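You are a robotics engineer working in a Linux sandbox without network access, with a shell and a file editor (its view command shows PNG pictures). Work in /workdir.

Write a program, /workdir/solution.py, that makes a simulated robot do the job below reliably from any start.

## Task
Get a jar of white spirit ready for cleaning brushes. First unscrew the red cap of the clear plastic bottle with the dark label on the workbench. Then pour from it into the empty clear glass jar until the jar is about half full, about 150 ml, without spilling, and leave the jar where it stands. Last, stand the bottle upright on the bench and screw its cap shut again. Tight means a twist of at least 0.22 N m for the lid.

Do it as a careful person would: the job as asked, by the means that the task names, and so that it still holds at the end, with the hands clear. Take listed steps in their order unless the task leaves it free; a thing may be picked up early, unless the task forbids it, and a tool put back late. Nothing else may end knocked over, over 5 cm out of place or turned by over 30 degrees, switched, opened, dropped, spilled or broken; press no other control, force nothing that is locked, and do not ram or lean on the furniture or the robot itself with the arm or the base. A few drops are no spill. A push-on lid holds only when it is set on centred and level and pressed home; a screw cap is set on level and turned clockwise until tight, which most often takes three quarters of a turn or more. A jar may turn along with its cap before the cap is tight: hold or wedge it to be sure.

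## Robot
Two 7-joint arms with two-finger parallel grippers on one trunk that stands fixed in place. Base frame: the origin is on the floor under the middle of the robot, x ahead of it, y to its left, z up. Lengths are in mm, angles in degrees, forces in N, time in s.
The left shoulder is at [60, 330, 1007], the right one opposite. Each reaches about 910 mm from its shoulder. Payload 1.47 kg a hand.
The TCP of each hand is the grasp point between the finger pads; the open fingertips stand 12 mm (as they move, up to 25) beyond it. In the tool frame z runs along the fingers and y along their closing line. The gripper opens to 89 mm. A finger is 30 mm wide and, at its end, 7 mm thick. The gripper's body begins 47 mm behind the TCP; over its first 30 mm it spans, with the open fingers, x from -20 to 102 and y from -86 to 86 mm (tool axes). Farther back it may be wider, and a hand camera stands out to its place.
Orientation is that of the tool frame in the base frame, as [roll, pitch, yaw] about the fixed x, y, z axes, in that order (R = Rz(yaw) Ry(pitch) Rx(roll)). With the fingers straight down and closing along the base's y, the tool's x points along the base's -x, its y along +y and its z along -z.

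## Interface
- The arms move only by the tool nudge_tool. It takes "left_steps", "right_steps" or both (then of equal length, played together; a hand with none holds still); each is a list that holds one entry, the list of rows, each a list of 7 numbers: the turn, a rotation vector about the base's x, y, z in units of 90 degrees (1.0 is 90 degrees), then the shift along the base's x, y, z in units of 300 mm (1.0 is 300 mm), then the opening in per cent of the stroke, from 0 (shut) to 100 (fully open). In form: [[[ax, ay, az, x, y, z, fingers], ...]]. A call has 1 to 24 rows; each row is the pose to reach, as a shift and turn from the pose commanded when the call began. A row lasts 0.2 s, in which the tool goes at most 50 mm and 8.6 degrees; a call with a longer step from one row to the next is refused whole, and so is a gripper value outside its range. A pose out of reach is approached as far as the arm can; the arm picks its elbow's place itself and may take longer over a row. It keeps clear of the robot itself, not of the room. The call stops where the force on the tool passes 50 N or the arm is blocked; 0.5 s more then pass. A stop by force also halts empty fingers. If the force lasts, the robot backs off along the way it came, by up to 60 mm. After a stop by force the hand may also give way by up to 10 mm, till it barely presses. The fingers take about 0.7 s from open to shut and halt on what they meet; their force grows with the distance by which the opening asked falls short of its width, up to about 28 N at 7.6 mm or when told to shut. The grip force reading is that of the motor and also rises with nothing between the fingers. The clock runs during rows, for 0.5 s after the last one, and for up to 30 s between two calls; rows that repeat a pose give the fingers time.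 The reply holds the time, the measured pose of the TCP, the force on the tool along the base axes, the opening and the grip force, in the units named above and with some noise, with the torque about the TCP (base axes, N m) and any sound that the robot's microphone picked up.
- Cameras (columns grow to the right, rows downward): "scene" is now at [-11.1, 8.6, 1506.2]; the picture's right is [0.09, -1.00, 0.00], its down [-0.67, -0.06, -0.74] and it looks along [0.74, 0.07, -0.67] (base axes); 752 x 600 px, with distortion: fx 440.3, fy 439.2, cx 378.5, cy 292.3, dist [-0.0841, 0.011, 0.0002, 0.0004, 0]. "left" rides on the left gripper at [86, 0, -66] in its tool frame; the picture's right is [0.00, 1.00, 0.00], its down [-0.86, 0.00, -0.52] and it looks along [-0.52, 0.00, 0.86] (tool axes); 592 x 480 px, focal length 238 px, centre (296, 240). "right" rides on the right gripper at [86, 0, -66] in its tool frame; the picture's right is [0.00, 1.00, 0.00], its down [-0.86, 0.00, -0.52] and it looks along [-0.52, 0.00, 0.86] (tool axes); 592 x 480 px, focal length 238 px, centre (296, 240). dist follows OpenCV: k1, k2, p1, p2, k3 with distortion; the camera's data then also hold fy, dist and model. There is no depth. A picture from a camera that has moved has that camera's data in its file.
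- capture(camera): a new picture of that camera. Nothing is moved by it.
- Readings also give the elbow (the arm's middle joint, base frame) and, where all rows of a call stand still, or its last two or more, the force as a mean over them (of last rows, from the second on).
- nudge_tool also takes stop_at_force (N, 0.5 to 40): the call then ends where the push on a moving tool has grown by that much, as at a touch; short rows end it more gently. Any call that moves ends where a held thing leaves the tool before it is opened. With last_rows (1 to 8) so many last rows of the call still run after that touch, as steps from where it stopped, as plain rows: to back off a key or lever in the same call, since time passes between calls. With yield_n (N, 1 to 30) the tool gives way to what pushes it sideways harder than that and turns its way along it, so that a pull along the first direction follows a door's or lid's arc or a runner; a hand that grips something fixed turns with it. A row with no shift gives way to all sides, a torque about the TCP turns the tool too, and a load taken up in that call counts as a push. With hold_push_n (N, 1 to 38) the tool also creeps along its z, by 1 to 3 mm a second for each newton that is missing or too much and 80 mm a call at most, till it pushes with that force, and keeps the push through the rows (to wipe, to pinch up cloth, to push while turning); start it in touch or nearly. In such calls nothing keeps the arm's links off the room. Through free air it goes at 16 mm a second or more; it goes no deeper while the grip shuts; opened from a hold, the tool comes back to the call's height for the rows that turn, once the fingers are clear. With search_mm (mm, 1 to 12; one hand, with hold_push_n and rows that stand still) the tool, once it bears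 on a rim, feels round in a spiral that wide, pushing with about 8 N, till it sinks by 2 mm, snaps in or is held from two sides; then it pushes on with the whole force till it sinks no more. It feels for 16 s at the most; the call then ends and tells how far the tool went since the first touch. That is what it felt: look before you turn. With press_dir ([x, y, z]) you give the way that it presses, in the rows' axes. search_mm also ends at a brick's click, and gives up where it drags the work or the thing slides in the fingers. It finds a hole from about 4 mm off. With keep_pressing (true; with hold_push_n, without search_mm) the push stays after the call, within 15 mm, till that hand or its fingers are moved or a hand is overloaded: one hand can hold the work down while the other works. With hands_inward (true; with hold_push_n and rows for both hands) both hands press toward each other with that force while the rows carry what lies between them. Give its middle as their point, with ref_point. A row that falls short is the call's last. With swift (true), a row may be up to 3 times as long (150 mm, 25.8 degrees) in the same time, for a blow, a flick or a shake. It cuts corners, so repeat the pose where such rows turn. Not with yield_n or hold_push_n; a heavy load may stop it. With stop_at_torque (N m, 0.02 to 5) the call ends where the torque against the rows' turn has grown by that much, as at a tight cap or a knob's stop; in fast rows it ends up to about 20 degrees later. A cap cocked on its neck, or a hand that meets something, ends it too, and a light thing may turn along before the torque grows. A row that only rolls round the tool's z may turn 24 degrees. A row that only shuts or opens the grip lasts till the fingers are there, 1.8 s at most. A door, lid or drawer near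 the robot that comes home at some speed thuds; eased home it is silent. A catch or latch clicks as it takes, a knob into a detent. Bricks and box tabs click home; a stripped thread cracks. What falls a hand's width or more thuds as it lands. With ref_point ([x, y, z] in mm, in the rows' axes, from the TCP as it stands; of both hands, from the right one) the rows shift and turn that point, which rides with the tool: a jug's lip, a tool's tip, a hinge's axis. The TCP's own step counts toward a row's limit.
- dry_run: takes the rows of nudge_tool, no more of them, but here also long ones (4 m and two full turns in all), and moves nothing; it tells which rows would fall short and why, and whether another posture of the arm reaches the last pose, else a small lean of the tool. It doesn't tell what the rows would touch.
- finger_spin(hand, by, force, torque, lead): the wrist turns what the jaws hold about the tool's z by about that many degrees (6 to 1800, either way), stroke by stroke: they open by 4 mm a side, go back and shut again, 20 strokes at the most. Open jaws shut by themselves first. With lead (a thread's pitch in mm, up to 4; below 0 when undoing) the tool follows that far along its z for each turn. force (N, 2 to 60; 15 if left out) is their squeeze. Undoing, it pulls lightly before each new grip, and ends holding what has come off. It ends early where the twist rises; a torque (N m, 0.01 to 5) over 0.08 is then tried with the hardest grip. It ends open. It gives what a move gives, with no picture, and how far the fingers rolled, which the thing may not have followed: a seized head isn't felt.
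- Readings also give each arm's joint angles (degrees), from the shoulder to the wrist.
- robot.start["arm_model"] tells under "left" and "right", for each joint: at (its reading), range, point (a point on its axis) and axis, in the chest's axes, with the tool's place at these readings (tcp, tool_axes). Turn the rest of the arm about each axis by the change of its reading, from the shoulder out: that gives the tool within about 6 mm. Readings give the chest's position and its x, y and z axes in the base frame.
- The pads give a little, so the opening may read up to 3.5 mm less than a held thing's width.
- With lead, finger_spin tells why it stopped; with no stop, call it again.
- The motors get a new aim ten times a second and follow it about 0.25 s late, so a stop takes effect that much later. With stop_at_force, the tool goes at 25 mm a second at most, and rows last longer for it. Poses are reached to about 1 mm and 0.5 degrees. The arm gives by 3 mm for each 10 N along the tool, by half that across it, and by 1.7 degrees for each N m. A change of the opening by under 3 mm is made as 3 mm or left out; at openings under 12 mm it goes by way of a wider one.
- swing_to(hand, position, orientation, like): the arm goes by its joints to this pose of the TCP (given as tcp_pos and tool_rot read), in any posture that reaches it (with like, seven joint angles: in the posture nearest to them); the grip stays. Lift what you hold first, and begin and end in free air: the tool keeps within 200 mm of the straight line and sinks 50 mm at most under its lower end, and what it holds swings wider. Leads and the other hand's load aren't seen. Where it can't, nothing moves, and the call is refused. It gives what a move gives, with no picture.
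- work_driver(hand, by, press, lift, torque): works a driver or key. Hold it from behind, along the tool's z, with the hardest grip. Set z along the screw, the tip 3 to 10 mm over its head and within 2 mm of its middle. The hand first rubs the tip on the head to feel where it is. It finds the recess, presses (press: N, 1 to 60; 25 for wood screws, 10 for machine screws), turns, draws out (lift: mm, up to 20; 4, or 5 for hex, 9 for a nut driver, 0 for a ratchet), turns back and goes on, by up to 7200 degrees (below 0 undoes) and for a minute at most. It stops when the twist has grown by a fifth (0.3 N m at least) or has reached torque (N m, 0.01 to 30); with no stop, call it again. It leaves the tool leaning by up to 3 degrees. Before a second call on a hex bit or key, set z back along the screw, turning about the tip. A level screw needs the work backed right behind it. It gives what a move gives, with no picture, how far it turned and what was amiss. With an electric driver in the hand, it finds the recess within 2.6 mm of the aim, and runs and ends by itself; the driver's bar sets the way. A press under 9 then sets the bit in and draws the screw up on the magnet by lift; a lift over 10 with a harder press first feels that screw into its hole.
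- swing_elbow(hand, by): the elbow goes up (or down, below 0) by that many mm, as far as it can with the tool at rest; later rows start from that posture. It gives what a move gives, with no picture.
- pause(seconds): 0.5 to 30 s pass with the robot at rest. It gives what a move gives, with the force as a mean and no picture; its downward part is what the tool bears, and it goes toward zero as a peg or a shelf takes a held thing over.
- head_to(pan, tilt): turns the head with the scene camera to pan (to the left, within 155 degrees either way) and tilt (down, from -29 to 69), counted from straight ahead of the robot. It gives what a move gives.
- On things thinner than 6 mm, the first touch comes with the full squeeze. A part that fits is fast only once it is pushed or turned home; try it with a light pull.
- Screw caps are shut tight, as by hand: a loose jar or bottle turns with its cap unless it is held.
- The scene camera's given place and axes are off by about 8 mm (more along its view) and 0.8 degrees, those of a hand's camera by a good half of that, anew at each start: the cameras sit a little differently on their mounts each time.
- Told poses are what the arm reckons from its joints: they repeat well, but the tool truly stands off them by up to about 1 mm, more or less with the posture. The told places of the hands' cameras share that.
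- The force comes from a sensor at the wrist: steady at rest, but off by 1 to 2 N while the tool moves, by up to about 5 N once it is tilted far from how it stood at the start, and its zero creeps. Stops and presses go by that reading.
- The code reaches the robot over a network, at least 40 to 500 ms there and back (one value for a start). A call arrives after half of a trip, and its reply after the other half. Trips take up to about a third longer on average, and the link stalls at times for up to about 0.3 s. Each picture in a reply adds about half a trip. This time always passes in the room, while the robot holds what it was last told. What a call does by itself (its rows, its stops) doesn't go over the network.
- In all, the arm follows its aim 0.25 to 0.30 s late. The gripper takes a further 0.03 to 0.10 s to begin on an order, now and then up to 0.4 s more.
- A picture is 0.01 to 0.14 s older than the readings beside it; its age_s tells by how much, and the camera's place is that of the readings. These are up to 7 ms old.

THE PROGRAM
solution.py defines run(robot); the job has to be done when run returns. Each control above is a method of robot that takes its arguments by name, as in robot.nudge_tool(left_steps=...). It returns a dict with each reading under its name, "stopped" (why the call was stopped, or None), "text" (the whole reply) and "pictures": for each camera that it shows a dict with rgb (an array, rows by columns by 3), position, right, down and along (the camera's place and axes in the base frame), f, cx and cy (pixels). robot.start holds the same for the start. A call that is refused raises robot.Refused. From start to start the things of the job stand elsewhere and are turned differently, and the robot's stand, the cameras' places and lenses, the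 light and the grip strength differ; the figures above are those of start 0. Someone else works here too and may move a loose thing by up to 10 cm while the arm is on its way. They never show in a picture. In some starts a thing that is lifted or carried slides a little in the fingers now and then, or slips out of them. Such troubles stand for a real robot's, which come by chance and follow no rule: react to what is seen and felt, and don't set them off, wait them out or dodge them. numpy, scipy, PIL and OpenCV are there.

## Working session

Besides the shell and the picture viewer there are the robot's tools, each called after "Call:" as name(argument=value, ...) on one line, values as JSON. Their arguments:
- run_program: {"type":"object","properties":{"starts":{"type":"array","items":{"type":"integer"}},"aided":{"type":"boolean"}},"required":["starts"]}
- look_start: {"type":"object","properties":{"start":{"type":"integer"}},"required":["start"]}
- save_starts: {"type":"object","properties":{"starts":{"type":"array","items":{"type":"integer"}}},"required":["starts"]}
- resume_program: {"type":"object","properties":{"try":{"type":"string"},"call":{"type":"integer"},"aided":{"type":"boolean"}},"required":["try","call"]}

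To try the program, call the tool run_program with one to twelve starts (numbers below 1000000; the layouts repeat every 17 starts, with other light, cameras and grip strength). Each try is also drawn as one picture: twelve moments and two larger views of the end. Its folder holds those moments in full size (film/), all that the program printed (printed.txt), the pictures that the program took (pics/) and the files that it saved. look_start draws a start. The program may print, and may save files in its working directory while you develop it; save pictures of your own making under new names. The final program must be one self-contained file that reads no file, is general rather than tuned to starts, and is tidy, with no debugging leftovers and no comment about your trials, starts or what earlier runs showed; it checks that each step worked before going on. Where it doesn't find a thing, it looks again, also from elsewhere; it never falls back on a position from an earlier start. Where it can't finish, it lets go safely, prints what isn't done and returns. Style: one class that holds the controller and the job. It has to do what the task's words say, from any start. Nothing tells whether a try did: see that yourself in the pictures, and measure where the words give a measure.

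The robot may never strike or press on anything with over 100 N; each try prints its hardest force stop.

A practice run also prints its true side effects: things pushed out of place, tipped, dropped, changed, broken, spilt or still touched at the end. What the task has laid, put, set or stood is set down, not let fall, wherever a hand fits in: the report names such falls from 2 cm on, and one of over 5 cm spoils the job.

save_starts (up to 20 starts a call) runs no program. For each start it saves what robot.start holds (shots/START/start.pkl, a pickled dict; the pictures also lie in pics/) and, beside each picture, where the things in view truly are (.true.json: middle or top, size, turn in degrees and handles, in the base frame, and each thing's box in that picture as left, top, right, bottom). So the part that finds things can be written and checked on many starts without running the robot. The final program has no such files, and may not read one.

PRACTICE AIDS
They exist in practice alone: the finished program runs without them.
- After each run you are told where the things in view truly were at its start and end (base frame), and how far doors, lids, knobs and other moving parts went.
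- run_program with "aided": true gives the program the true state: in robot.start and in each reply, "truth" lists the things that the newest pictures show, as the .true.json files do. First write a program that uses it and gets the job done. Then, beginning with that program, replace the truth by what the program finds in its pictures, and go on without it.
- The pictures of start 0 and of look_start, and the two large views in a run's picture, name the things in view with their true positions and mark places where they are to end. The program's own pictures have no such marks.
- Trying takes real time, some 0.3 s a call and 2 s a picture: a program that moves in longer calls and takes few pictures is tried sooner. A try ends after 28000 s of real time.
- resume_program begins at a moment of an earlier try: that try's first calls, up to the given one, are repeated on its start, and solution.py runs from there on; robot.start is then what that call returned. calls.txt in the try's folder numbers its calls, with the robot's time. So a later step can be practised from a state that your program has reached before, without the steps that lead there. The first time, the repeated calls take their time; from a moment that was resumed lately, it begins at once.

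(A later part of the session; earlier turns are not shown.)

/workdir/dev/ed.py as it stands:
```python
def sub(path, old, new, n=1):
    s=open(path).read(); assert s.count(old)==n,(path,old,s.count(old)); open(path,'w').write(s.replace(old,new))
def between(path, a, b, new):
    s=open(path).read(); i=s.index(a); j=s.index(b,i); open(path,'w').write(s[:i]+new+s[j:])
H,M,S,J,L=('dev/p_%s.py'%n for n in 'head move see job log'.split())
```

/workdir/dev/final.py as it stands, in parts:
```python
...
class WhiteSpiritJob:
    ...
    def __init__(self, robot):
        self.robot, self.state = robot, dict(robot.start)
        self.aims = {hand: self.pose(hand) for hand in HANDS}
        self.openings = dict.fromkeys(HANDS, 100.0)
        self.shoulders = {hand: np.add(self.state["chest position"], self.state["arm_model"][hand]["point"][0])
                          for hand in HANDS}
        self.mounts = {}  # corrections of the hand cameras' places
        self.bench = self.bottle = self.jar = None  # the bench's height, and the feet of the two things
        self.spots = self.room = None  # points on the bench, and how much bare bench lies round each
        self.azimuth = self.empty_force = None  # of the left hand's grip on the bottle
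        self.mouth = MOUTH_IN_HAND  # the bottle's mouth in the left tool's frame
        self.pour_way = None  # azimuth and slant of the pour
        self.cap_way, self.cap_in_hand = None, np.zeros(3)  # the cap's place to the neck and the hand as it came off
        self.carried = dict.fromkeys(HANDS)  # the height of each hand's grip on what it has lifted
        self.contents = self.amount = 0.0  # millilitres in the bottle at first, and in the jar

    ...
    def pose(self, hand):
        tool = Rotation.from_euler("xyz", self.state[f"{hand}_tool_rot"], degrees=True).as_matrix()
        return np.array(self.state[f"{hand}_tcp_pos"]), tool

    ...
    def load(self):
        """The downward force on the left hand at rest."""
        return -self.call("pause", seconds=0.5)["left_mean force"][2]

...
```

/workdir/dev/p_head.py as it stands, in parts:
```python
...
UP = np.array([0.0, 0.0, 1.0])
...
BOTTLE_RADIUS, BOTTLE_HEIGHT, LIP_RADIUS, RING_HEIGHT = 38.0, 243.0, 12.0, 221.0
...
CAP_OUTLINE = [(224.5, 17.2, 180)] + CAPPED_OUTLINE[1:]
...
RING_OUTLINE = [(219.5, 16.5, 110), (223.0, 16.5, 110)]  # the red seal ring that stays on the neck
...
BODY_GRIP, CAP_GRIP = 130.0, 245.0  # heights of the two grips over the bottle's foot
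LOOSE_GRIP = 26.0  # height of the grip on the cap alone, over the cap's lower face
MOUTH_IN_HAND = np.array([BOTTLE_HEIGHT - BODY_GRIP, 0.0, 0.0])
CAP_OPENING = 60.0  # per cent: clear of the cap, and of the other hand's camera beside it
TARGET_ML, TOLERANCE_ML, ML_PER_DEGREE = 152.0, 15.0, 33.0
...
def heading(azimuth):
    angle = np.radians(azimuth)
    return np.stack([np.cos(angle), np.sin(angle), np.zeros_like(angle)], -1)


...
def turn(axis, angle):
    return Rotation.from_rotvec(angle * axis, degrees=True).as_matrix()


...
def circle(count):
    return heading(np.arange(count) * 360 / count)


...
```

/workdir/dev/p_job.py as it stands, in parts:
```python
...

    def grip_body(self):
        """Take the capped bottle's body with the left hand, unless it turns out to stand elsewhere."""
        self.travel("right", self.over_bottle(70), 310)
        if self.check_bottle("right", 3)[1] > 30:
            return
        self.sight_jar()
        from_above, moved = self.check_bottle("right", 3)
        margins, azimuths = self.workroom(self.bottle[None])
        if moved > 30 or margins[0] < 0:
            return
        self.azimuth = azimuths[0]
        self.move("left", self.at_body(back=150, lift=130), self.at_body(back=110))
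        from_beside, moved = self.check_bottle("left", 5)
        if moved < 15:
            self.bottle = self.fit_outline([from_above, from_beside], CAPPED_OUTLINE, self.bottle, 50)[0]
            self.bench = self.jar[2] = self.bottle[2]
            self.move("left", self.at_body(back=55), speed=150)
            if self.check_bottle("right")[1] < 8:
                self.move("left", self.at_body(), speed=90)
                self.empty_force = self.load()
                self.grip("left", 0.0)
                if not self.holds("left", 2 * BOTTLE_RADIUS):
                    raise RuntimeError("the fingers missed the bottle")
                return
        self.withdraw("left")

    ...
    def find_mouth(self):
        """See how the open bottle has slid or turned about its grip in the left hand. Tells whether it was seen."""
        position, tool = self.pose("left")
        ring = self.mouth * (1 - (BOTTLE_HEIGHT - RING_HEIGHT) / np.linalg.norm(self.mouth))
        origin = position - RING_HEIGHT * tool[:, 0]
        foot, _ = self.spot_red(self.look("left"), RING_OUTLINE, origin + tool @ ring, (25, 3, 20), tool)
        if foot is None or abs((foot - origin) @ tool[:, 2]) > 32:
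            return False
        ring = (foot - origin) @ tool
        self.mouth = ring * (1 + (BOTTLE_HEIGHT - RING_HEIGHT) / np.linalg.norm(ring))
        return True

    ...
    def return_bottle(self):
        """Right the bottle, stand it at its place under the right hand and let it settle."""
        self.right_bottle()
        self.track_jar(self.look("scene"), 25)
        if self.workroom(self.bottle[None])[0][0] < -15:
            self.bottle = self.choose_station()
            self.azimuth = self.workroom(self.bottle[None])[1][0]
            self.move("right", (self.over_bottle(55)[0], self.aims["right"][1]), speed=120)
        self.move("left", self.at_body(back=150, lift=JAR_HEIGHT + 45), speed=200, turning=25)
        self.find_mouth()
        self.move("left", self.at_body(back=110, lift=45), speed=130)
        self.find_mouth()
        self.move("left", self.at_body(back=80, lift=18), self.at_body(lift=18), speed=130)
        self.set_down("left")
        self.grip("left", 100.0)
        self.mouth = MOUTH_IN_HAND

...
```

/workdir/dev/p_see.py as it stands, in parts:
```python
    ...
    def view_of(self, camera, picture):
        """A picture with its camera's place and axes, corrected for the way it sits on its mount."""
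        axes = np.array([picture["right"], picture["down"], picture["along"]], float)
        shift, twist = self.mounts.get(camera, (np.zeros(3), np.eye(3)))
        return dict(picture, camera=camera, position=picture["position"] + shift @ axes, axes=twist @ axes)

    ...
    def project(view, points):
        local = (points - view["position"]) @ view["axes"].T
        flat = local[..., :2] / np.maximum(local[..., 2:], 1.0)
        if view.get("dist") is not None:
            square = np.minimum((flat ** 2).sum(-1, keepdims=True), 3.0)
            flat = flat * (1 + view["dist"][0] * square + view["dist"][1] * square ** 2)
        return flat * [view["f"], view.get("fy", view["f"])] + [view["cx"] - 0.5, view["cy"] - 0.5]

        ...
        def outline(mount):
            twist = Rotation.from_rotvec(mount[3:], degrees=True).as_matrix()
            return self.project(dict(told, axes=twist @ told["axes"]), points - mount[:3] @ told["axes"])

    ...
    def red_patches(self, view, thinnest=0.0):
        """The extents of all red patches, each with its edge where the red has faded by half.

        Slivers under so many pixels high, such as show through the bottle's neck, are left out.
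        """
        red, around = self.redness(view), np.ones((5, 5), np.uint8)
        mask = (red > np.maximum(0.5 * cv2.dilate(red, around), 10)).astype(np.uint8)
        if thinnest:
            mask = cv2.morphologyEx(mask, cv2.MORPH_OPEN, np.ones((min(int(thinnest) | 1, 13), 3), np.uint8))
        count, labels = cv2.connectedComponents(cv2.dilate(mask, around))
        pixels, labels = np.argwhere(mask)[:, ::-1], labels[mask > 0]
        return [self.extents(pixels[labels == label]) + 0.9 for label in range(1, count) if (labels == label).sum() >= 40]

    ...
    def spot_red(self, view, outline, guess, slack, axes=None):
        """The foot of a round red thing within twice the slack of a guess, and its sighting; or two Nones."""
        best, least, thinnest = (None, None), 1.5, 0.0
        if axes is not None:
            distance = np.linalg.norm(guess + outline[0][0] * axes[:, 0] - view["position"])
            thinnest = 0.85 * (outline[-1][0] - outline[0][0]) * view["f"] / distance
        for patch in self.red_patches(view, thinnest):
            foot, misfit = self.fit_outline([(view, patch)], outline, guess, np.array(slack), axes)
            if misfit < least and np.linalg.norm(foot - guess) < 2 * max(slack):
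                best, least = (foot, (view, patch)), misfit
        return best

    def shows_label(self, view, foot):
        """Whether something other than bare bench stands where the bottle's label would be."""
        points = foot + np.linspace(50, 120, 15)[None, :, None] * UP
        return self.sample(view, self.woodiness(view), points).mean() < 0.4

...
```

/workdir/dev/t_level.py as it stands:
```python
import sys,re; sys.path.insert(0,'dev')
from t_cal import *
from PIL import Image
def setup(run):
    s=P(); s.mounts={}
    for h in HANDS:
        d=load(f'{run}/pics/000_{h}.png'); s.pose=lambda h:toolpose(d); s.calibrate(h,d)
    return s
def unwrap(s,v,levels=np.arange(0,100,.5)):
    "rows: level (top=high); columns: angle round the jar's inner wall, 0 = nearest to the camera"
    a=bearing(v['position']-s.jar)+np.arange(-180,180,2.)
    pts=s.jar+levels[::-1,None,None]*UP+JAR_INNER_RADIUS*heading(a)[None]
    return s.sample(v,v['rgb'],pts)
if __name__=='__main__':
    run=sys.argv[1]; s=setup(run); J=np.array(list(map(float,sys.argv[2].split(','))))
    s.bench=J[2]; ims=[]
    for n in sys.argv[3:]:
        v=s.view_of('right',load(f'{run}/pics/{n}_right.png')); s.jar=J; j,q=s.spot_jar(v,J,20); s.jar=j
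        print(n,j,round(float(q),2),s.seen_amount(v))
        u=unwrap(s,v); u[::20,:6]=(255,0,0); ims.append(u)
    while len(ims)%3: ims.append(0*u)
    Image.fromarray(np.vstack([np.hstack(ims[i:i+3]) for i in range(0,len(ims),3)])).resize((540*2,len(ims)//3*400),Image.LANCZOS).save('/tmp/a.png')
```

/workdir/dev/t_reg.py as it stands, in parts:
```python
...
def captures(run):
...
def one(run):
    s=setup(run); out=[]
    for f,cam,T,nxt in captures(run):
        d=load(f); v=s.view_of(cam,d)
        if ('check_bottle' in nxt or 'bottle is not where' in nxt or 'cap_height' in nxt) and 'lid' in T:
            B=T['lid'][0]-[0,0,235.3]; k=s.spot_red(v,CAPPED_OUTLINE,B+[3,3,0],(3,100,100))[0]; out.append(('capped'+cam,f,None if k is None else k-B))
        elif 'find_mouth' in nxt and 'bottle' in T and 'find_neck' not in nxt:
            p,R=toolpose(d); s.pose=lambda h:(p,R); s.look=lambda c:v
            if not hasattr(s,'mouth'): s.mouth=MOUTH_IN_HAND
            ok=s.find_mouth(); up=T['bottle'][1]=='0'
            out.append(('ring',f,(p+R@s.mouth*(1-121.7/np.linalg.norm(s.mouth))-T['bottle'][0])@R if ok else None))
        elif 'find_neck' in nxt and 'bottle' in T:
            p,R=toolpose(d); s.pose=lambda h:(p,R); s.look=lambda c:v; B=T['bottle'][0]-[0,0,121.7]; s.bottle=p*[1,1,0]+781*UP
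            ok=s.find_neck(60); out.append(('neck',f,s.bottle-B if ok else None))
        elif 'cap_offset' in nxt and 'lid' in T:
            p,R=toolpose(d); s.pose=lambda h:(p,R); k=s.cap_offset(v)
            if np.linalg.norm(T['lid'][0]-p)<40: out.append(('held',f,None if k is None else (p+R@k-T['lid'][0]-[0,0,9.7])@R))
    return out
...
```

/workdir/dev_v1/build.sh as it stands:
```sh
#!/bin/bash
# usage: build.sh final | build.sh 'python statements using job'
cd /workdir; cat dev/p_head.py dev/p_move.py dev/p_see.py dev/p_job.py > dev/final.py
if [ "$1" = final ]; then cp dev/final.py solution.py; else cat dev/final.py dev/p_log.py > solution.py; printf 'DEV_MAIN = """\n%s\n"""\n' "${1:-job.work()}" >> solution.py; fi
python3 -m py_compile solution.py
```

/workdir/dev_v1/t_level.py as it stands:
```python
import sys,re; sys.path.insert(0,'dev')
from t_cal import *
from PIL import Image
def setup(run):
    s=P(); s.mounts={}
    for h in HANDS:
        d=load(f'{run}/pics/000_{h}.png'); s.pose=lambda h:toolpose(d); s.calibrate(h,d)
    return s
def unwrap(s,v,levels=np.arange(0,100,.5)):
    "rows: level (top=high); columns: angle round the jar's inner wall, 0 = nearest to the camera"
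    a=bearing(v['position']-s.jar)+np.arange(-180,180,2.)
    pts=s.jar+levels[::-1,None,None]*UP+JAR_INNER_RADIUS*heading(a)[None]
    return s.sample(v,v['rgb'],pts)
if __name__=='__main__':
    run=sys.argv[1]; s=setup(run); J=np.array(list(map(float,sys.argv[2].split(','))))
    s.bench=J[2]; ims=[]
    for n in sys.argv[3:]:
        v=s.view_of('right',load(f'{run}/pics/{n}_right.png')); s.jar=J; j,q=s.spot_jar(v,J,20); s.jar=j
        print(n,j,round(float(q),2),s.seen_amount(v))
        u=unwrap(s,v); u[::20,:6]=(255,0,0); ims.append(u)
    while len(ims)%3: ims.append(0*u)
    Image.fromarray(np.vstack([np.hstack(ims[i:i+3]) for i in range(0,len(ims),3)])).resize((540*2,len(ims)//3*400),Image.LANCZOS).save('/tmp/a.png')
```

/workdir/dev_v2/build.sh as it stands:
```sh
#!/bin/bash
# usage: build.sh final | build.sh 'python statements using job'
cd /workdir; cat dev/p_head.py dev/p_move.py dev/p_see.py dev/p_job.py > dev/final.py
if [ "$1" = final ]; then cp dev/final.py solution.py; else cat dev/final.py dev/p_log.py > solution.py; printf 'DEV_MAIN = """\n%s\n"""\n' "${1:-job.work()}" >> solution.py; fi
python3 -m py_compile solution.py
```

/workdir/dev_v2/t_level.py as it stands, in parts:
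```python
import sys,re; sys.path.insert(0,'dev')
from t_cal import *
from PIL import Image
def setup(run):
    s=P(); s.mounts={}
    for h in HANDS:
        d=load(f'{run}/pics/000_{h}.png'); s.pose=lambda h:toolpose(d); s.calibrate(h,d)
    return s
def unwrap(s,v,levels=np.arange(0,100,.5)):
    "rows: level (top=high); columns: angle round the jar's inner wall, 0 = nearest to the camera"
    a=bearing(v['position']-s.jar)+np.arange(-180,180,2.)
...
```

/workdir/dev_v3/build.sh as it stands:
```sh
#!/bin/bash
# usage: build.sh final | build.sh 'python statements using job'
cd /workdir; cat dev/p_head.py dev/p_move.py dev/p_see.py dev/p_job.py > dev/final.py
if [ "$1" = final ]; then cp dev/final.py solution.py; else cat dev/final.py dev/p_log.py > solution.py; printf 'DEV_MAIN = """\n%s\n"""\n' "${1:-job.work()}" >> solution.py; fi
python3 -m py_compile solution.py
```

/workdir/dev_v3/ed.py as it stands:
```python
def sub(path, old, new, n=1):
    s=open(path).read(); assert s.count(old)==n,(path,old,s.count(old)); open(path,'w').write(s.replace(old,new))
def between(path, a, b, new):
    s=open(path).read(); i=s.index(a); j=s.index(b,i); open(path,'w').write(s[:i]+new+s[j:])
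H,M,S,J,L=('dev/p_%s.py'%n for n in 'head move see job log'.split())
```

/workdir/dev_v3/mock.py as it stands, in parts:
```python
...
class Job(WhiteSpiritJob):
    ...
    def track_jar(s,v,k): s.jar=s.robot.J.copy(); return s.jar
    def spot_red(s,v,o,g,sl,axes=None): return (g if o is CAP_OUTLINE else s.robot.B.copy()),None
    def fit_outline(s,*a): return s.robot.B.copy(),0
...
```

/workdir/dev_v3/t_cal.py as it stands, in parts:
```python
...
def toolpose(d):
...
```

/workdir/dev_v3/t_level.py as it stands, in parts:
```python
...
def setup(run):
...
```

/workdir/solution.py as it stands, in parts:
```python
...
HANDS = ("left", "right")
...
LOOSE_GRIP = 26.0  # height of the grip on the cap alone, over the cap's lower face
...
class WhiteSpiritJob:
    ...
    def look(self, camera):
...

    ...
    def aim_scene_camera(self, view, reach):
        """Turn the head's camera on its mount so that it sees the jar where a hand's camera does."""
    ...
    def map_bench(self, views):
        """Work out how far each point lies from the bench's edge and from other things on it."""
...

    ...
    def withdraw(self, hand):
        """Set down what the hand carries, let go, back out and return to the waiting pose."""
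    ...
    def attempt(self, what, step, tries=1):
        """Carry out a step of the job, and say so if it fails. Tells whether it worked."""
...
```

View /tmp/a.png

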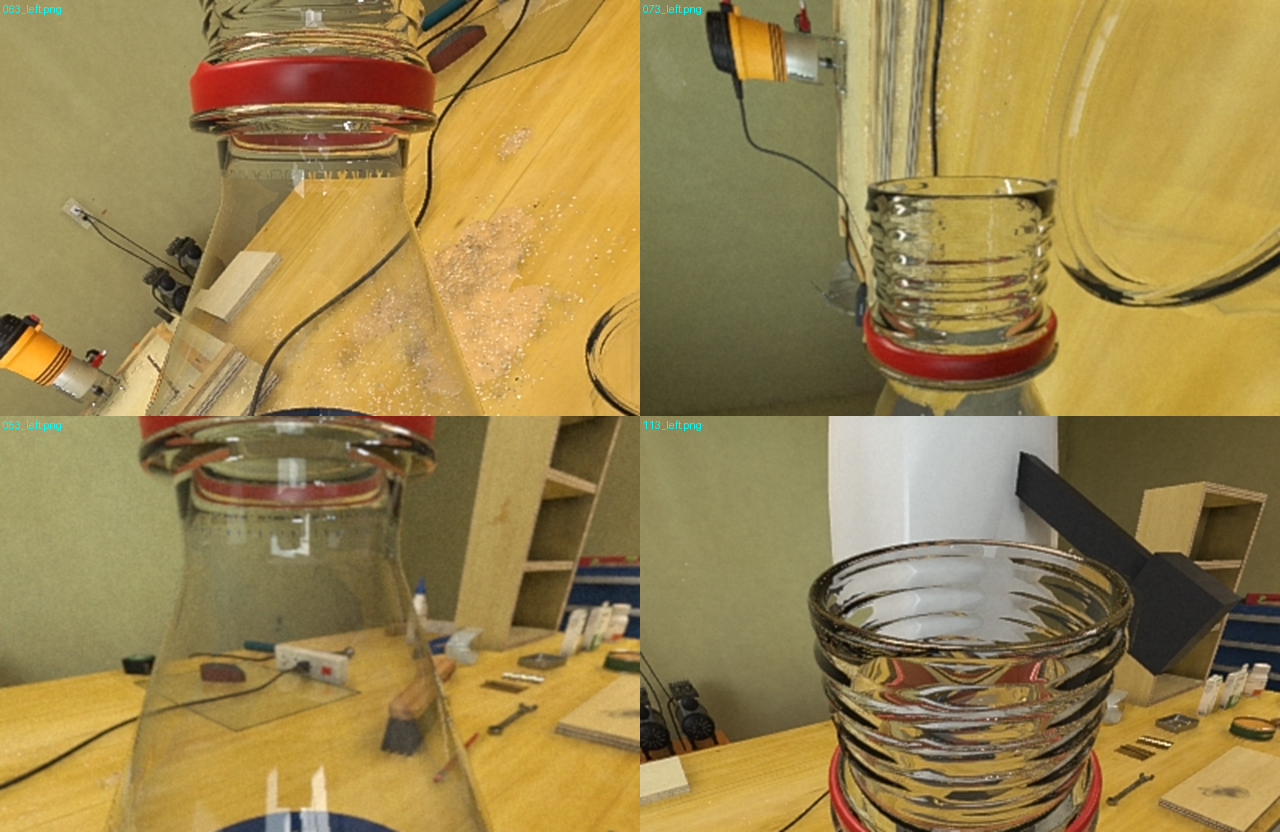

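```bash
cd /workdir && python3 - <<'E'
import sys; sys.path.insert(0,'dev')
from t_reg import *
for run in sorted(glob.glob('runs/01[012]_start*')):
    s=setup(run)
    for f,cam,T,nxt in captures(run):
        if cam=='left' and ('find_neck' in nxt or 'neck is not' in nxt):
            d=load(f); v=s.view_of('left',d); p,R=toolpose(d)
            top=s.project(v,p+R@[93,0,-16.5]); print(run[5:],round(p[2]-780),'top row at nominal',top.round(0),d['f'],d['cy'],d['rgb'].shape[:2],s.mounts.get('left',[None])[0]); break
E
```

```text
010_start0 131 top row at nominal [306.  53.] 237.9 240.0 (480, 592) [-1.6 -2.6  2.3]
010_start10 132 top row at nominal [280.  81.] 237.9 240.0 (480, 592) [ 2.5 -0.4 -7.5]
010_start11 132 top row at nominal [295.  67.] 237.9 240.0 (480, 592) [ 0.3 -2.6 -0.8]
010_start14 132 top row at nominal [285.  96.] 237.9 240.0 (480, 592) [  1.9   0.1 -11.5]
010_start15 130 top row at nominal [329. -11.] 237.9 240.0 (480, 592) [-4.2  0.3  8.8]
010_start16 130 top row at nominal [304.  44.] 237.9 240.0 (480, 592) [-1.2 -0.5  1. ]
010_start2 132 top row at nominal [312. -17.] 237.9 240.0 (480, 592) [-2.1 -1.1 10.5]
010_start3 134 top row at nominal [301.  53.] 237.9 240.0 (480, 592) [-0.8  4.8 -7.6]
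010_start4 130 top row at nominal [277. -46.] 237.9 240.0 (480, 592) [2.2 2.9 8.6]
010_start5 131 top row at nominal [303.  75.] 237.9 240.0 (480, 592) [-1.1 -2.4 -2.3]
010_start7 132 top row at nominal [304.  14.] 237.9 240.0 (480, 592) [-1.1  3.6  1.2]
010_start8 131 top row at nominal [283.  83.] 237.9 240.0 (480, 592) [ 1.6 -1.1 -7.1]
011_start16 130 top row at nominal [304.  44.] 237.9 240.0 (480, 592) [-1.2 -0.5  1. ]
011_start18 132 top row at nominal [293.  68.] 237.9 240.0 (480, 592) [  0.7   4.6 -11.1]
011_start20 131 top row at nominal [274.  32.] 237.9 240.0 (480, 592) [ 2.8 -0.   2.6]
011_start23 133 top row at nominal [297.  31.] 237.9 240.0 (480, 592) [-0.1 -0.4  3.1]
011_start25 132 top row at nominal [288.   2.] 237.9 240.0 (480, 592) [0.8 2.3 3.9]
011_start26 130 top row at nominal [314.   5.] 237.9 240.0 (480, 592) [-2.7  3.6  2.8]
011_start27 134 top row at nominal [295.  82.] 237.9 240.0 (480, 592) [ 0.2 -6.5  1.7]
011_start29 133 top row at nominal [304.  75.] 237.9 240.0 (480, 592) [-1.4  2.2 -9.2]
011_start30 133 top row at nominal [314.  27.] 237.9 240.0 (480, 592) [-3.   1.9  1.3]
011_start31 132 top row at nominal [297.  74.] 237.9 240.0 (480, 592) [-0.5 -2.3 -2.5]
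011_start5 132 top row at nominal [303.  75.] 237.9 240.0 (480, 592) [-1.1 -2.4 -2.3]
012_start17 132 top row at nominal [303.   6.] 237.9 240.0 (480, 592) [-1.2  0.3  5.5]
012_start21 131 top row at nominal [316.  16.] 237.9 240.0 (480, 592) [-2.8  3.6  0.6]
012_start22 133 top row at nominal [297.  75.] 237.9 240.0 (480, 592) [-0.1 -3.1 -1.8]
012_start24 133 top row at nominal [298.  92.] 237.9 240.0 (480, 592) [-0.  -5.2 -2.5]
012_start28 131 top row at nominal [300.  33.] 237.9 240.0 (480, 592) [-0.4  3.5 -1.9]
012_start32 131 top row at nominal [309.  55.] 237.9 240.0 (480, 592) [-1.8 -1.8  0.8]
012_start33 132 top row at nominal [291.  59.] 237.9 240.0 (480, 592) [ 0.7 -1.7  0.1]
012_start35 132 top row at nominal [283.  66.] 237.9 240.0 (480, 592) [ 2.2 -2.7 -0.5]
012_start36 133 top row at nominal [320.  -4.] 237.9 240.0 (480, 592) [-3.2  1.3  6.4]
012_start37 133 top row at nominal [293.  84.] 237.9 240.0 (480, 592) [ 0.3 -3.1 -3.6]
012_start40 131 top row at nominal [298. -13.] 237.9 240.0 (480, 592) [-0.2  0.7  8. ]
012_start42 133 top row at nominal [288.  78.] 237.9 240.0 (480, 592) [  1.5   2.4 -10.7]
```

```bash
cd /workdir && python3 - <<'E'
import sys; sys.path.insert(0,'dev')
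from ed import *
sub(S,"np.ones((min(int(thinnest) | 1, 13), 3), np.uint8))","np.ones((int(thinnest) | 1, 3), np.uint8))")
between(S,"        best, least, thinnest = ","    def shows_label",'''        best, least, limits = (None, None), np.inf, [0.0]
        if axes is not None:
            distance = np.linalg.norm(guess + outline[0][0] * axes[:, 0] - view["position"])
            limits = np.array([0.6, 0.85, 1.1]) * min((outline[-1][0] - outline[0][0]) * view["f"] / distance, 13)
        for patch in (patch for thinnest in limits for patch in self.red_patches(view, thinnest)):
            foot, misfit = self.fit_outline([(view, patch)], outline, guess, np.array(slack), axes)
            stray = np.linalg.norm(foot - guess) / max(slack)
            if misfit < 1.5 and stray < 2 and misfit + 0.4 * stray < least:
                best, least = (foot, (view, patch)), misfit + 0.4 * stray
        return best

''')
sub(J,"if foot is None or abs((foot - origin) @ tool[:, 2]) > 32:","if foot is None or not -32 < (foot - origin) @ tool[:, 2] < 16:")
sub(J,'''    def grip_body(self):''','''    def choose_grip(self, view):
        """Raise the left hand's grip as far as its camera needs to see the ring on the bottle's neck."""
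        position, tool = self.pose("left")
        height, _, depth = (view["position"] - position) @ tool
        in_sight = height - np.tan(np.radians(11)) * (depth + RING_OUTLINE[0][1])
        self.mouth = self.fresh_mouth = np.array([BOTTLE_HEIGHT - max(BODY_GRIP, RING_HEIGHT - in_sight), 0, 0])

    def grip_body(self):''')
sub(J,'''            self.bench = self.jar[2] = self.bottle[2]
''','''            self.bench = self.jar[2] = self.bottle[2]
            self.choose_grip(from_beside[0])
''')
sub(J,"self.mouth = MOUTH_IN_HAND","self.mouth = self.fresh_mouth")
sub(H,'''MOUTH_IN_HAND = np.array([BOTTLE_HEIGHT - BODY_GRIP, 0.0, 0.0])
''','')
sub(H,'''        self.mouth = MOUTH_IN_HAND  # the bottle's mouth in the left tool's frame
''','''        self.fresh_mouth = np.array([BOTTLE_HEIGHT - BODY_GRIP, 0, 0])  # the bottle's mouth in the left tool's frame
        self.mouth = self.fresh_mouth  # the same after the bottle has slid in the fingers
''')
sub('dev/t_reg.py',"s.mouth=MOUTH_IN_HAND","s.mouth=np.array([113.,0,0])")
sub('dev/mock.py',"return (g if o is CAP_OUTLINE else s.robot.B.copy()),None","return (g if o is CAP_OUTLINE or sl[0]==25 else s.robot.B.copy()),(dict(position=s.pose('left')[0]+s.pose('left')[1]@[86,0,-66]),None)")
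E
dev/build.sh && python3 dev/mock.py 2>&1 | grep -c "job is done"; time python3 dev/t_reg.py 010 011 012
```

```text
0Traceback (most recent call last):
  File "<stdin>", line 32, in <module>
  File "/workdir/dev/ed.py", line 2, in sub
    s=open(path).read(); assert s.count(old)==n,(path,old,s.count(old)); open(path,'w').write(s.replace(old,new))
                                ^^^^^^^^^^^^^^^
AssertionError: ('dev/p_head.py', "        self.mouth = MOUTH_IN_HAND  # the bottle's mouth in the left tool's frame\n", 0)
multiprocessing.pool.RemoteTraceback: 
"""
Traceback (most recent call last):
  File "/workdir/dev/t_reg.py", line 24, in one
    if not hasattr(s,'mouth'): s.mouth=MOUTH_IN_HAND
                                       ^^^^^^^^^^^^^
NameError: name 'MOUTH_IN_HAND' is not defined
"""

The above exception was the direct cause of the following exception:

Traceback (most recent call last):
  File "/workdir/dev/t_reg.py", line 35, in <module>
    R=sum(Pool(2).map(one,[r for a in sys.argv[1:] for r in sorted(glob.glob(f'runs/{a}_start*'))]),[])
          ~~~~~~~~~~~^^^^^^^^^^^^^^^^^^^^^^^^^^^^^^^^^^^^^^^^^^^^^^^^^^^^^^^^^^^^^^^^^^^^^^^^^^^^^^
NameError: name 'MOUTH_IN_HAND' is not defined

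real	0m3.441s
user	0m5.886s
sys	0m0.363s
```

```bash
cd /workdir && python3 - <<'E'
import sys; sys.path.insert(0,'dev')
from ed import *
import glob
for p in (H,M,S,J):
    if 'MOUTH_IN_HAND' in open(p).read():
        sub(p,'''        self.mouth = MOUTH_IN_HAND  # the bottle's mouth in the left tool's frame
''','''        self.fresh_mouth = np.array([BOTTLE_HEIGHT - BODY_GRIP, 0, 0])  # the bottle's mouth in the left tool's frame
        self.mouth = self.fresh_mouth  # the same after the bottle has slid in the fingers
''')
sub('dev/t_reg.py',"s.mouth=MOUTH_IN_HAND","s.mouth=np.array([113.,0,0])")
sub('dev/mock.py',"return (g if o is CAP_OUTLINE else s.robot.B.copy()),None","return (g if o is CAP_OUTLINE or sl[0]==25 else s.robot.B.copy()),(dict(position=s.pose('left')[0]+s.pose('left')[1]@[86,0,-66]),None)")
E
dev/build.sh && python3 dev/mock.py 2>&1 | grep -c "job is done"; time python3 dev/t_reg.py 010 011 012; grep -n "" dev/p_head.py | tail -8; head -16 dev/p_move.py
```

```text
17
cappedleft 35 [-1.3  1.4  1.2] [1.4 1.4 0.7] [4.6 4.3 2.8] missed []
   worst [('011_start31/031_left', [-5.0, 4.0, 2.0]), ('010_start11/034_left', [-4.0, 4.0, 3.0]), ('010_start3/034_left', [-2.0, 4.0, 1.0]), ('011_start20/032_left', [-3.0, 3.0, 1.0])]
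cappedright 227 [1.  0.3 0.8] [1.  1.  0.6] [4.2 2.8 2.2] missed []
   worst [('012_start28/026_right', [4.0, -0.0, 2.0]), ('012_start28/037_right', [4.0, -0.0, 2.0]), ('012_start28/124_right', [4.0, -1.0, 1.0]), ('012_start28/032_right', [4.0, -0.0, 2.0])]
held 65 [1.8 0.2 0.3] [0.9 0.8 0.6] [3.8 2.  1.8] missed []
   worst [('012_start40/051_right', [4.0, 1.0, -1.0]), ('012_start40/110_right', [4.0, 1.0, -1.0]), ('011_start16/034_right', [3.0, -1.0, 1.0]), ('010_start16/034_right', [3.0, -0.0, 1.0])]
neck 98 [-0.   0.9  0.4] [4.3 4.1 0.7] [31.4 28.7  2.5] missed []
   worst [('010_start4/122_left', [31.0, -29.0, -0.0]), ('010_start4/054_left', [25.0, -22.0, -1.0]), ('010_start11/109_left', [-2.0, 5.0, 1.0]), ('010_start15/107_left', [-3.0, -4.0, 1.0])]
ring 123 [-0.1 -0.1  0.6] [0.9 0.9 2.8] [ 3.3  2.6 15.5] missed ['010_start4/053_left', '010_start4/121_left', '012_start17/118_left']
   worst [('011_start5/122_left', [2.0, 3.0, -15.0]), ('011_start5/117_left', [1.0, 1.0, 9.0]), ('012_start42/086_left', [2.0, -1.0, 8.0]), ('011_start23/108_left', [1.0, -1.0, 8.0])]
83:
84:def passing_distance(first, last, point):
85:    """How near the level lines from first to last come to a point."""
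86:    line = (last - first)[..., :2]
87:    share = ((point - first)[..., :2] * line).sum(-1) / ((line ** 2).sum(-1) + 1e-9)
88:    return span(first + np.clip(share, 0, 1)[..., None] * (last - first) - point)
89:
90:
class WhiteSpiritJob:
    """The controller of the two arms and their cameras, and the job that they do."""

    def __init__(self, robot):
        self.robot, self.state = robot, dict(robot.start)
        self.aims = {hand: self.pose(hand) for hand in HANDS}
        self.openings = dict.fromkeys(HANDS, 100.0)
        self.shoulders = {hand: np.add(self.state["chest position"], self.state["arm_model"][hand]["point"][0])
                          for hand in HANDS}
        self.mounts = {}  # corrections of the hand cameras' places
        self.bench = self.bottle = self.jar = None  # the bench's height, and the feet of the two things
        self.spots = self.room = None  # points on the bench, and how much bare bench lies round each
        self.azimuth = self.empty_force = None  # of the left hand's grip on the bottle
        self.fresh_mouth = np.array([BOTTLE_HEIGHT - BODY_GRIP, 0, 0])  # the bottle's mouth in the left tool's frame
        self.mouth = self.fresh_mouth  # the same after the bottle has slid in the fingers
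        self.pour_way = None  # azimuth and slant of the pour
real	0m25.517s
user	0m46.097s
sys	0m1.052s
```

```bash
cd /workdir && sed -n 100,103p runs/012_start17/calls.txt; cat > dev/res17.py <<'E'
import sys; sys.path.insert(0,'dev')
from t_level import *
s=setup('runs/012_start17')
print("job.mounts = {"+",".join(f"'{h}': (np.array({m[0].round(2).tolist()}), np.array({m[1].round(5).tolist()}))" for h,m in s.mounts.items())+"}")
print('''job.bench = 781.3; job.bottle = np.array([651.2, -232.4, 780.4]); job.jar = np.array([645., -1, 781.3]); job.azimuth = -37.43; job.empty_force = 1.31
job.pour_way = (-17.93, 22); job.amount = 153.6; job.mouth = np.array([82., 1, -24])
job.cap_way = (np.array([651.7, -231.7, 1035.1]) - job.bottle, job.aims["right"][1], -162); job.cap_in_hand = np.array([.4, .3, .3])
job.carried = {"left": BODY_GRIP, "right": LOOSE_GRIP}; job.openings = {"left": 0., "right": 0.}
v = job.look("scene"); job.aim_scene_camera(v, 60); job.map_bench([job.look("scene"), job.look("right")])''')
E
python3 dev/res17.py > /tmp/res17.txt; cat > /tmp/tail.txt <<'E'
closed = job.attempt("closing the bottle", job.close_bottle, tries=3)
for hand in HANDS[::-1]: job.attempt("clearing", lambda: job.withdraw(hand))
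print("closed", closed)
E
dev/build.sh "$(cat /tmp/res17.txt /tmp/tail.txt)"; tail -12 solution.py | cut -c1-200
```

```text
100 150.8 s nudge_tool
101 151.1 s capture
102 153.8 s nudge_tool
103 154.1 s capture
    print("real end", _time.strftime("%H:%M:%S"), " " * 1500)
DEV_MAIN = """
job.mounts = {'left': (np.array([-1.19, 0.31, 5.53]), np.array([[0.99999, 0.00441, 0.00099], [-0.00439, 0.9999, -0.0131], [-0.00105, 0.0131, 0.99991]])),'right': (np.array([3.66, -1.48, 5.8]), np.arra
job.bench = 781.3; job.bottle = np.array([651.2, -232.4, 780.4]); job.jar = np.array([645., -1, 781.3]); job.azimuth = -37.43; job.empty_force = 1.31
job.pour_way = (-17.93, 22); job.amount = 153.6; job.mouth = np.array([82., 1, -24])
job.cap_way = (np.array([651.7, -231.7, 1035.1]) - job.bottle, job.aims["right"][1], -162); job.cap_in_hand = np.array([.4, .3, .3])
job.carried = {"left": BODY_GRIP, "right": LOOSE_GRIP}; job.openings = {"left": 0., "right": 0.}
v = job.look("scene"); job.aim_scene_camera(v, 60); job.map_bench([job.look("scene"), job.look("right")])
closed = job.attempt("closing the bottle", job.close_bottle, tries=3)
for hand in HANDS[::-1]: job.attempt("clearing", lambda: job.withdraw(hand))
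print("closed", closed)
"""
```

Call:
resume_program(try="012_start17", call=101, aided=true)

```text
start 17: the program crashed; ended at 205 s after 30 calls; force stops 0; side effects: white spirit is still touched; picture: runs/013_start17/film.png
truly, at the start (base frame, mm): white spirit bottle middle [841.0, -271.0, 901.0], turned -157.0 degrees; brush jar middle [646.0, 0.0, 834.0], turned -163.0 degrees
truly, at the end (base frame, mm): white spirit bottle middle [636.0, -224.0, 902.0], turned -142.0 degrees; brush jar middle [646.0, 0.0, 834.0], turned -163.0 degrees; lid middle [636.0, -224.0, 1016.0], turned -53.0 degrees; pencil middle [800.0, -620.0, 784.0], turned -78.0 degrees
2, 83, 21, -42, 62]
#19 [2s] t=172.2 capture left TRUE bottle=[636, -224, 902]/0 sh jar=[646, 0, 834]/0 lid=[652, -231, 1070]/0
    find_neck (True, array([ 635.2, -225.7,  780.9]))
#20 [3s] t=173.8 nudge_tool right p=[651.6, -231.3, 1080.0] F=[-0.3, -0.1, -0.3] w=72.7/34.6 q=[-25, 43, 69, 58, -40, 101, -162]
#21 [2s] t=173.8 capture right TRUE bottle=[636, -224, 902]/0 sh jar=[646, 0, 834]/0 lid=[652, -231, 1070]/0
    cap_offset [1.6 0.9 0.3]
#22 [4s] t=175.7 nudge_tool right p=[637.2, -226.4, 1050.6] F=[-0.4, 0.4, -0.1] w=72.7/34.6 q=[-33, 41, 72, 71, -38, 94, -159]
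#23 [6s] t=177.7 nudge_tool right p=[637.0, -225.2, 1044.2] F=[-0.5, 0.0, 0.4] w=72.7/34.6 q=[-33, 41, 72, 72, -38, 92, -159] STOP: stopped in row 6 (right hand): the force on the tool changed by as much as was asked
#24 [12s] t=181.8 nudge_tool right p=[635.5, -224.5, 1028.4] F=[-1.02, -0.37, 4.72] w=72.7/33.8 q=[-35, 41, 72, 76, -38, 90, -158] STOP: stopped in row 3 (right hand): it sank and bears again, or is held from two sides {'the right tool went since the first touch': [-1.5, 0.4, -15.4]}
#25 [4s] t=183.2 nudge_tool right p=[635.5, -224.6, 1028.4] F=[-0.41, 0.04, 0.0] w=72.7/52.9 q=[-35, 41, 72, 76, -38, 90, -158]
#26 [2s] t=184.1 nudge_tool right p=[635.3, -224.8, 1035.4] F=[-0.2, 0.1, -0.3] w=72.7/52.9 q=[-34, 40, 72, 75, -38, 91, -158]
    seat_cap True
#27 [49s] t=201.9 finger_spin right p=[636.1, -224.3, 1033.0] F=[-0.45, 0.31, -0.39] w=72.7/51.1 q=[-9, 24, 26, 76, -10, 82, 40] STOP: the twist at the wrist rose to the torque asked for {'fingers rolled': 262.0, 'strokes': 3}
#28 [5s] t=203.3 nudge_tool right p=[634.9, -226.2, 1080.3] F=[-0.3, 0.1, -0.6] w=72.7/54.0 q=[-8, 26, 26, 67, -11, 90, 39]
#29 [3s] t=204.4 nudge_tool right p=[634.5, -225.6, 1081.1] F=[-0.2, 0.0, -0.1] w=72.7/54.0 q=[-9, 26, 28, 66, -12, 91, 21]
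#30 [2s] t=204.4 capture right TRUE bottle=[636, -224, 902]/0 sh jar=[646, 0, 834]/0 lid=[636, -224, 1016]/0
    cap_height 0.36461042838266167
    screw_cap True
Traceback (most recent call last):
  File "solution.py", line 1115, in run
    exec(DEV_MAIN)
    ~~~~^^^^^^^^^^
  File "<string>", line 9, in <module>
  File "solution.py", line 1044, in attempt
    step()
    ~~~~^^
  File "<string>", line 9, in <lambda>
NameError: name 'job' is not defined
```

```bash
cd /workdir && sed -i 's/exec(DEV_MAIN)/exec(DEV_MAIN, dict(globals(), job=job, robot=robot))/' dev/p_log.py && cut -c1-220 runs/013_start17/printed.txt | head -34; for d in runs/011_* runs/012_*; do grep -c "since the first touch" $d/printed.txt; done | tr '\n' ' '
```

```text
real start 15:50:57
#1 [3s] t=151.1 capture scene TRUE bottle=[711, 122, 1051]/15 sh jar=[646, 0, 834]/0 lid=[652, -231, 1070]/0
    aim_scene_camera True
#2 [3s] t=151.1 capture scene TRUE bottle=[711, 122, 1051]/15 sh jar=[646, 0, 834]/0 lid=[652, -231, 1070]/0
#3 [3s] t=151.1 capture right TRUE bottle=[711, 122, 1051]/15 sh jar=[646, 0, 834]/0 lid=[652, -231, 1070]/0
#4 [3s] t=151.1 capture scene TRUE bottle=[711, 122, 1051]/15 sh jar=[646, 0, 834]/0 lid=[652, -231, 1070]/0
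    track_jar (array([646. ,  -1. , 781.3]), array([645. ,  -1. , 781.3]))
#5 [8s] t=155.7 nudge_tool left p=[495.2, -116.2, 1084.8] F=[0.7, 1.5, -4.0] w=72.7/34.6 q=[114, 61, -88, 133, -6, -55, 65]
#6 [3s] t=155.7 capture left TRUE bottle=[502, -121, 1048]/15 sh jar=[646, 0, 834]/0 lid=[652, -231, 1070]/0
    find_mouth (True, array([ 81.1,   0.1, -25. ]))
#7 [7s] t=158.2 nudge_tool left p=[526.3, -137.6, 975.9] F=[0.5, 1.3, -3.8] w=72.7/34.6 q=[103, 76, -74, 124, 10, -59, 66]
#8 [3s] t=158.2 capture left TRUE bottle=[533, -143, 940]/15 sh jar=[646, 0, 834]/0 lid=[652, -231, 1070]/0
    find_mouth (True, array([ 80.4,   0.6, -32.3]))
#9 [6s] t=160.8 nudge_tool left p=[604.0, -198.6, 943.2] F=[0.6, 1.2, -3.7] w=72.7/34.6 q=[89, 86, -73, 98, 14, -48, 66]
#10 [5s] t=162.4 nudge_tool left p=[603.6, -198.4, 940.7] F=[0.6, 1.3, -1.2] w=72.7/34.6 q=[89, 86, -72, 98, 15, -48, 66] STOP: stopped in row 4 (left hand): the force on the tool changed by as much as was asked
#11 [3s] t=163.8 nudge_tool left p=[603.6, -198.4, 940.8] F=[0.46, 1.25, -1.36] w=88.6/34.6 q=[89, 86, -72, 98, 15, -48, 66]
#12 [2s] t=164.9 nudge_tool left p=[603.6, -198.4, 940.7] F=[0.44, 1.24, -1.37] w=88.6/34.6 q=[89, 86, -72, 98, 15, -48, 66]
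#13 [2s] t=166.3 nudge_tool left p=[560.5, -164.5, 940.9] F=[1.1, 1.3, -1.4] w=88.9/34.6 q=[96, 82, -71, 112, 15, -55, 65]
#14 [2s] t=166.3 capture left TRUE bottle=[636, -224, 901]/0 sh jar=[646, 0, 834]/0 lid=[652, -231, 1070]/0
    find_neck (True, array([ 632.8, -222.6,  780.7]))
#15 [4s] t=168.3 nudge_tool left p=[590.0, -188.6, 909.9] F=[1.0, 1.5, -1.5] w=88.6/34.6 q=[91, 89, -70, 101, 20, -50, 64]
#16 [2s] t=168.3 capture left TRUE bottle=[636, -224, 901]/0 sh jar=[646, 0, 834]/0 lid=[652, -231, 1070]/0
    find_neck (True, array([ 634.6, -224. ,  780.4]))
#17 [4s] t=170.6 nudge_tool left p=[635.2, -224.0, 910.6] F=[0.6, 1.5, -1.3] w=88.6/34.6 q=[82, 92, -72, 83, 21, -42, 62]
#18 [5s] t=172.2 nudge_tool left p=[635.2, -223.5, 910.9] F=[0.74, 1.63, -1.18] w=72.7/34.6 q=[82, 92, -72, 83, 21, -42, 62]
#19 [2s] t=172.2 capture left TRUE bottle=[636, -224, 902]/0 sh jar=[646, 0, 834]/0 lid=[652, -231, 1070]/0
    find_neck (True, array([ 635.2, -225.7,  780.9]))
#20 [3s] t=173.8 nudge_tool right p=[651.6, -231.3, 1080.0] F=[-0.3, -0.1, -0.3] w=72.7/34.6 q=[-25, 43, 69, 58, -40, 101, -162]
#21 [2s] t=173.8 capture right TRUE bottle=[636, -224, 902]/0 sh jar=[646, 0, 834]/0 lid=[652, -231, 1070]/0
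    cap_offset [1.6 0.9 0.3]
#22 [4s] t=175.7 nudge_tool right p=[637.2, -226.4, 1050.6] F=[-0.4, 0.4, -0.1] w=72.7/34.6 q=[-33, 41, 72, 71, -38, 94, -159]
#23 [6s] t=177.7 nudge_tool right p=[637.0, -225.2, 1044.2] F=[-0.5, 0.0, 0.4] w=72.7/34.6 q=[-33, 41, 72, 72, -38, 92, -159] STOP: stopped in row 6 (right hand): the force on the tool changed by as much as was asked
#24 [12s] t=181.8 nudge_tool right p=[635.5, -224.5, 1028.4] F=[-1.02, -0.37, 4.72] w=72.7/33.8 q=[-35, 41, 72, 76, -38, 90, -158] STOP: stopped in row 3 (right hand): it sank and bears again, or is held from two sides {
#25 [4s] t=183.2 nudge_tool right p=[635.5, -224.6, 1028.4] F=[-0.41, 0.04, 0.0] w=72.7/52.9 q=[-35, 41, 72, 76, -38, 90, -158]
0 1 0 0 1 0 0 1 1 0 0 1 0 1 1 1 0 0 1 0 0 1 0 0 
```

```bash
cd /workdir && python3 - <<'E'
import sys; sys.path.insert(0,'dev')
from ed import *
between(J,"        ring = self.mouth * (1 - (BOTTLE","        self.mouth = ring *",'''        axes = turn(tool[:, 1], np.degrees(np.arctan2(-self.mouth[2], self.mouth[0]))) @ tool
        guess = position + tool @ self.mouth - BOTTLE_HEIGHT * axes[:, 0]
        foot, _ = self.spot_red(self.look("left"), RING_OUTLINE, guess, (25, 3, 20), axes)
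        ring = None if foot is None else (foot + RING_HEIGHT * axes[:, 0] - position) @ tool
        if ring is None or not -32 < ring[2] < 16:
            return False
''')
E
dev/build.sh; python3 dev/t_reg.py 010 011 012 | tail -2; python3 - <<'E'
import sys; sys.path.insert(0,'/workdir/dev')
import os; os.chdir('/workdir')
from t_reg import *
s=setup('runs/012_start17')
for start in ((113,0,0),(82,1,-24)):
  s.mouth=np.array(start,float)
  for f in sorted(glob.glob('runs/012_start17/pics/*_left.png'))[-6:-2]+sorted(glob.glob('runs/013_start17/pics/*_left.png'))[:3]:
    d=load(f); v=s.view_of('left',d); p,R=toolpose(d); s.pose=lambda h:(p,R); s.look=lambda c:v
    if start[0]==113: s.mouth=np.array(start,float)
    print(f,s.find_mouth(),s.mouth.round(1))
E
```

```text
ring 121 [-0.1 -0.1  0.7] [0.9 0.9 2.5] [5.6 2.5 9.4] missed ['010_start4/053_left', '010_start4/121_left', '012_start17/060_left', '012_start17/063_left', '012_start17/118_left']
   worst [('011_start5/122_left', [6.0, 3.0, -9.0]), ('012_start42/086_left', [2.0, -1.0, 8.0]), ('011_start5/117_left', [1.0, 1.0, 8.0]), ('011_start23/108_left', [2.0, -1.0, 8.0])]
runs/012_start17/pics/057_left.png True [ 79.1  -0.3 -32.5]
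runs/012_start17/pics/060_left.png True [ 80.3  -0.2 -25.9]
runs/012_start17/pics/063_left.png True [ 80.2  -0.2 -25.9]
runs/012_start17/pics/113_left.png True [ 80.6  -0.1 -25.9]
runs/013_start17/pics/127_left.png True [ 80.6  -0.1 -25.9]
runs/013_start17/pics/129_left.png True [ 79.5  -0.1 -33.2]
runs/013_start17/pics/136_left.png False [113.   0.   0.]
runs/012_start17/pics/057_left.png True [ 80.9   0.3 -24. ]
runs/012_start17/pics/060_left.png True [ 80.8   0.2 -23.9]
runs/012_start17/pics/063_left.png False [ 80.8   0.2 -23.9]
runs/012_start17/pics/113_left.png True [ 80.9   0.2 -24. ]
runs/013_start17/pics/127_left.png True [ 80.9   0.2 -24. ]
runs/013_start17/pics/129_left.png True [ 80.9   0.1 -24.1]
runs/013_start17/pics/136_left.png False [ 80.9   0.1 -24.1]
```

```bash
cd /workdir && python3 - <<'E'
import sys; sys.path.insert(0,'dev')
from t_reg import *
s=setup('runs/012_start17'); ims=[]
for f in ['runs/012_start17/pics/%s_left.png'%n for n in ('057','060','063')]+['runs/013_start17/pics/129_left.png']:
    d=load(f); v=s.view_of('left',d); p,R=toolpose(d); m=np.array([81,0,-24.]); A=turn(R[:,1],16.5)@R; g=p+R@m-243*A[:,0]
    for th in (0,3,7,11,15):
        print(f[-12:],th,[(((lambda f,e:(((f+243*A[:,0]-p)@R).round(0).tolist(),round(float(e),2)))(*s.fit_outline([(v,q)],RING_OUTLINE,g,np.array((25,3,20)),A)))) for q in s.red_patches(v,th)][:5])
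    im=d['rgb'].copy()
    for h,r,half in RING_OUTLINE:
        for q in s.project(v,g+(h*UP+r*heading(np.linspace(-half,half,33)-90))@np.roll(A,-1,axis=1).T): cv2.circle(im,tuple(int(x) for x in q),1,(0,255,255),-1)
    ims.append(im[120:400,130:470])
Image.fromarray(np.hstack(ims)).save('/tmp/a.png')
E
```

```text
057_left.png 0 [([95.0, 151.0, 107.0], 1.07), ([92.0, 72.0, -8.0], 15.77), ([47.0, 41.0, 171.0], 2.78), ([50.0, -26.0, 144.0], 3.08), ([30.0, -30.0, 146.0], 1.36)]
057_left.png 3 [([89.0, 221.0, 209.0], 4.12), ([89.0, 233.0, 187.0], 1.96), ([47.0, 41.0, 173.0], 2.8), ([92.0, 73.0, -7.0], 15.99), ([50.0, -26.0, 145.0], 3.04)]
057_left.png 7 [([101.0, 68.0, -7.0], 14.41), ([39.0, 48.0, 214.0], 2.99), ([39.0, -30.0, 200.0], 2.75), ([92.0, 72.0, -9.0], 17.19), ([81.0, 0.0, -24.0], 1.29)]
057_left.png 11 [([31.0, -35.0, 236.0], 3.04), ([28.0, 58.0, 255.0], 2.97), ([81.0, 0.0, -24.0], 1.28)]
057_left.png 15 [([22.0, -42.0, 274.0], 4.75), ([-19.0, -78.0, 156.0], 11.85), ([-12.0, 83.0, 137.0], 12.87), ([67.0, 1.0, -14.0], 3.48)]
060_left.png 0 [([196.0, 132.0, 355.0], 5.84), ([128.0, 41.0, 247.0], 4.89), ([50.0, -26.0, 144.0], 3.42), ([50.0, 38.0, 143.0], 3.03), ([81.0, 0.0, -24.0], 1.11)]
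060_left.png 3 [([196.0, 132.0, 354.0], 5.6), ([128.0, 41.0, 247.0], 4.89), ([49.0, -26.0, 147.0], 3.21), ([46.0, 41.0, 177.0], 2.68), ([81.0, 0.0, -24.0], 1.18)]
060_left.png 7 [([128.0, 42.0, 256.0], 5.05), ([36.0, -32.0, 215.0], 2.87), ([35.0, 50.0, 225.0], 2.5), ([81.0, 0.0, -24.0], 1.42)]
060_left.png 11 [([31.0, -35.0, 236.0], 3.04), ([25.0, 60.0, 265.0], 2.85), ([81.0, 0.0, -24.0], 1.5)]
060_left.png 15 [([22.0, -43.0, 277.0], 4.62), ([81.0, 0.0, -24.0], 1.48)]
063_left.png 0 [([49.0, 40.0, 150.0], 3.01), ([10.0, -51.0, 317.0], 4.29), ([0.0, -26.0, 353.0], 2.43), ([80.0, -1.0, -24.0], 1.51)]
063_left.png 3 [([48.0, 40.0, 151.0], 3.18), ([10.0, -51.0, 317.0], 4.29), ([0.0, -26.0, 353.0], 2.43), ([80.0, -1.0, -24.0], 1.59)]
063_left.png 7 [([33.0, 51.0, 231.0], 2.59), ([10.0, -50.0, 319.0], 4.55), ([81.0, 0.0, -24.0], 1.62)]
063_left.png 11 [([26.0, 60.0, 264.0], 3.12), ([10.0, -51.0, 319.0], 5.34), ([80.0, 0.0, -23.0], 1.72)]
063_left.png 15 [([-13.0, -71.0, 137.0], 12.53), ([-29.0, 95.0, 165.0], 11.19), ([66.0, -0.0, -13.0], 3.89)]
129_left.png 0 [([127.0, 8.0, 246.0], 4.02), ([101.0, 11.0, 272.0], 0.69), ([99.0, 115.0, 80.0], 1.54), ([82.0, 10.0, 271.0], 0.65), ([40.0, 47.0, 202.0], 2.87)]
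129_left.png 3 [([127.0, 8.0, 246.0], 4.05), ([101.0, 11.0, 286.0], 0.75), ([96.0, 184.0, 190.0], 1.84), ([95.0, 228.0, 208.0], 4.14), ([94.0, 245.0, 207.0], 7.44)]
129_left.png 7 [([127.0, 8.0, 246.0], 4.05), ([94.0, 245.0, 208.0], 8.4), ([34.0, 52.0, 228.0], 2.97), ([11.0, -53.0, 314.0], 4.69), ([81.0, 0.0, -24.0], 1.26)]
129_left.png 11 [([127.0, 8.0, 246.0], 4.05), ([22.0, 67.0, 282.0], 4.43), ([11.0, -53.0, 315.0], 5.06), ([81.0, 0.0, -24.0], 1.38)]
129_left.png 15 [([128.0, 8.0, 246.0], 4.22), ([-20.0, -80.0, 160.0], 12.11), ([-13.0, 84.0, 141.0], 12.6), ([67.0, 1.0, -14.0], 3.5)]
```

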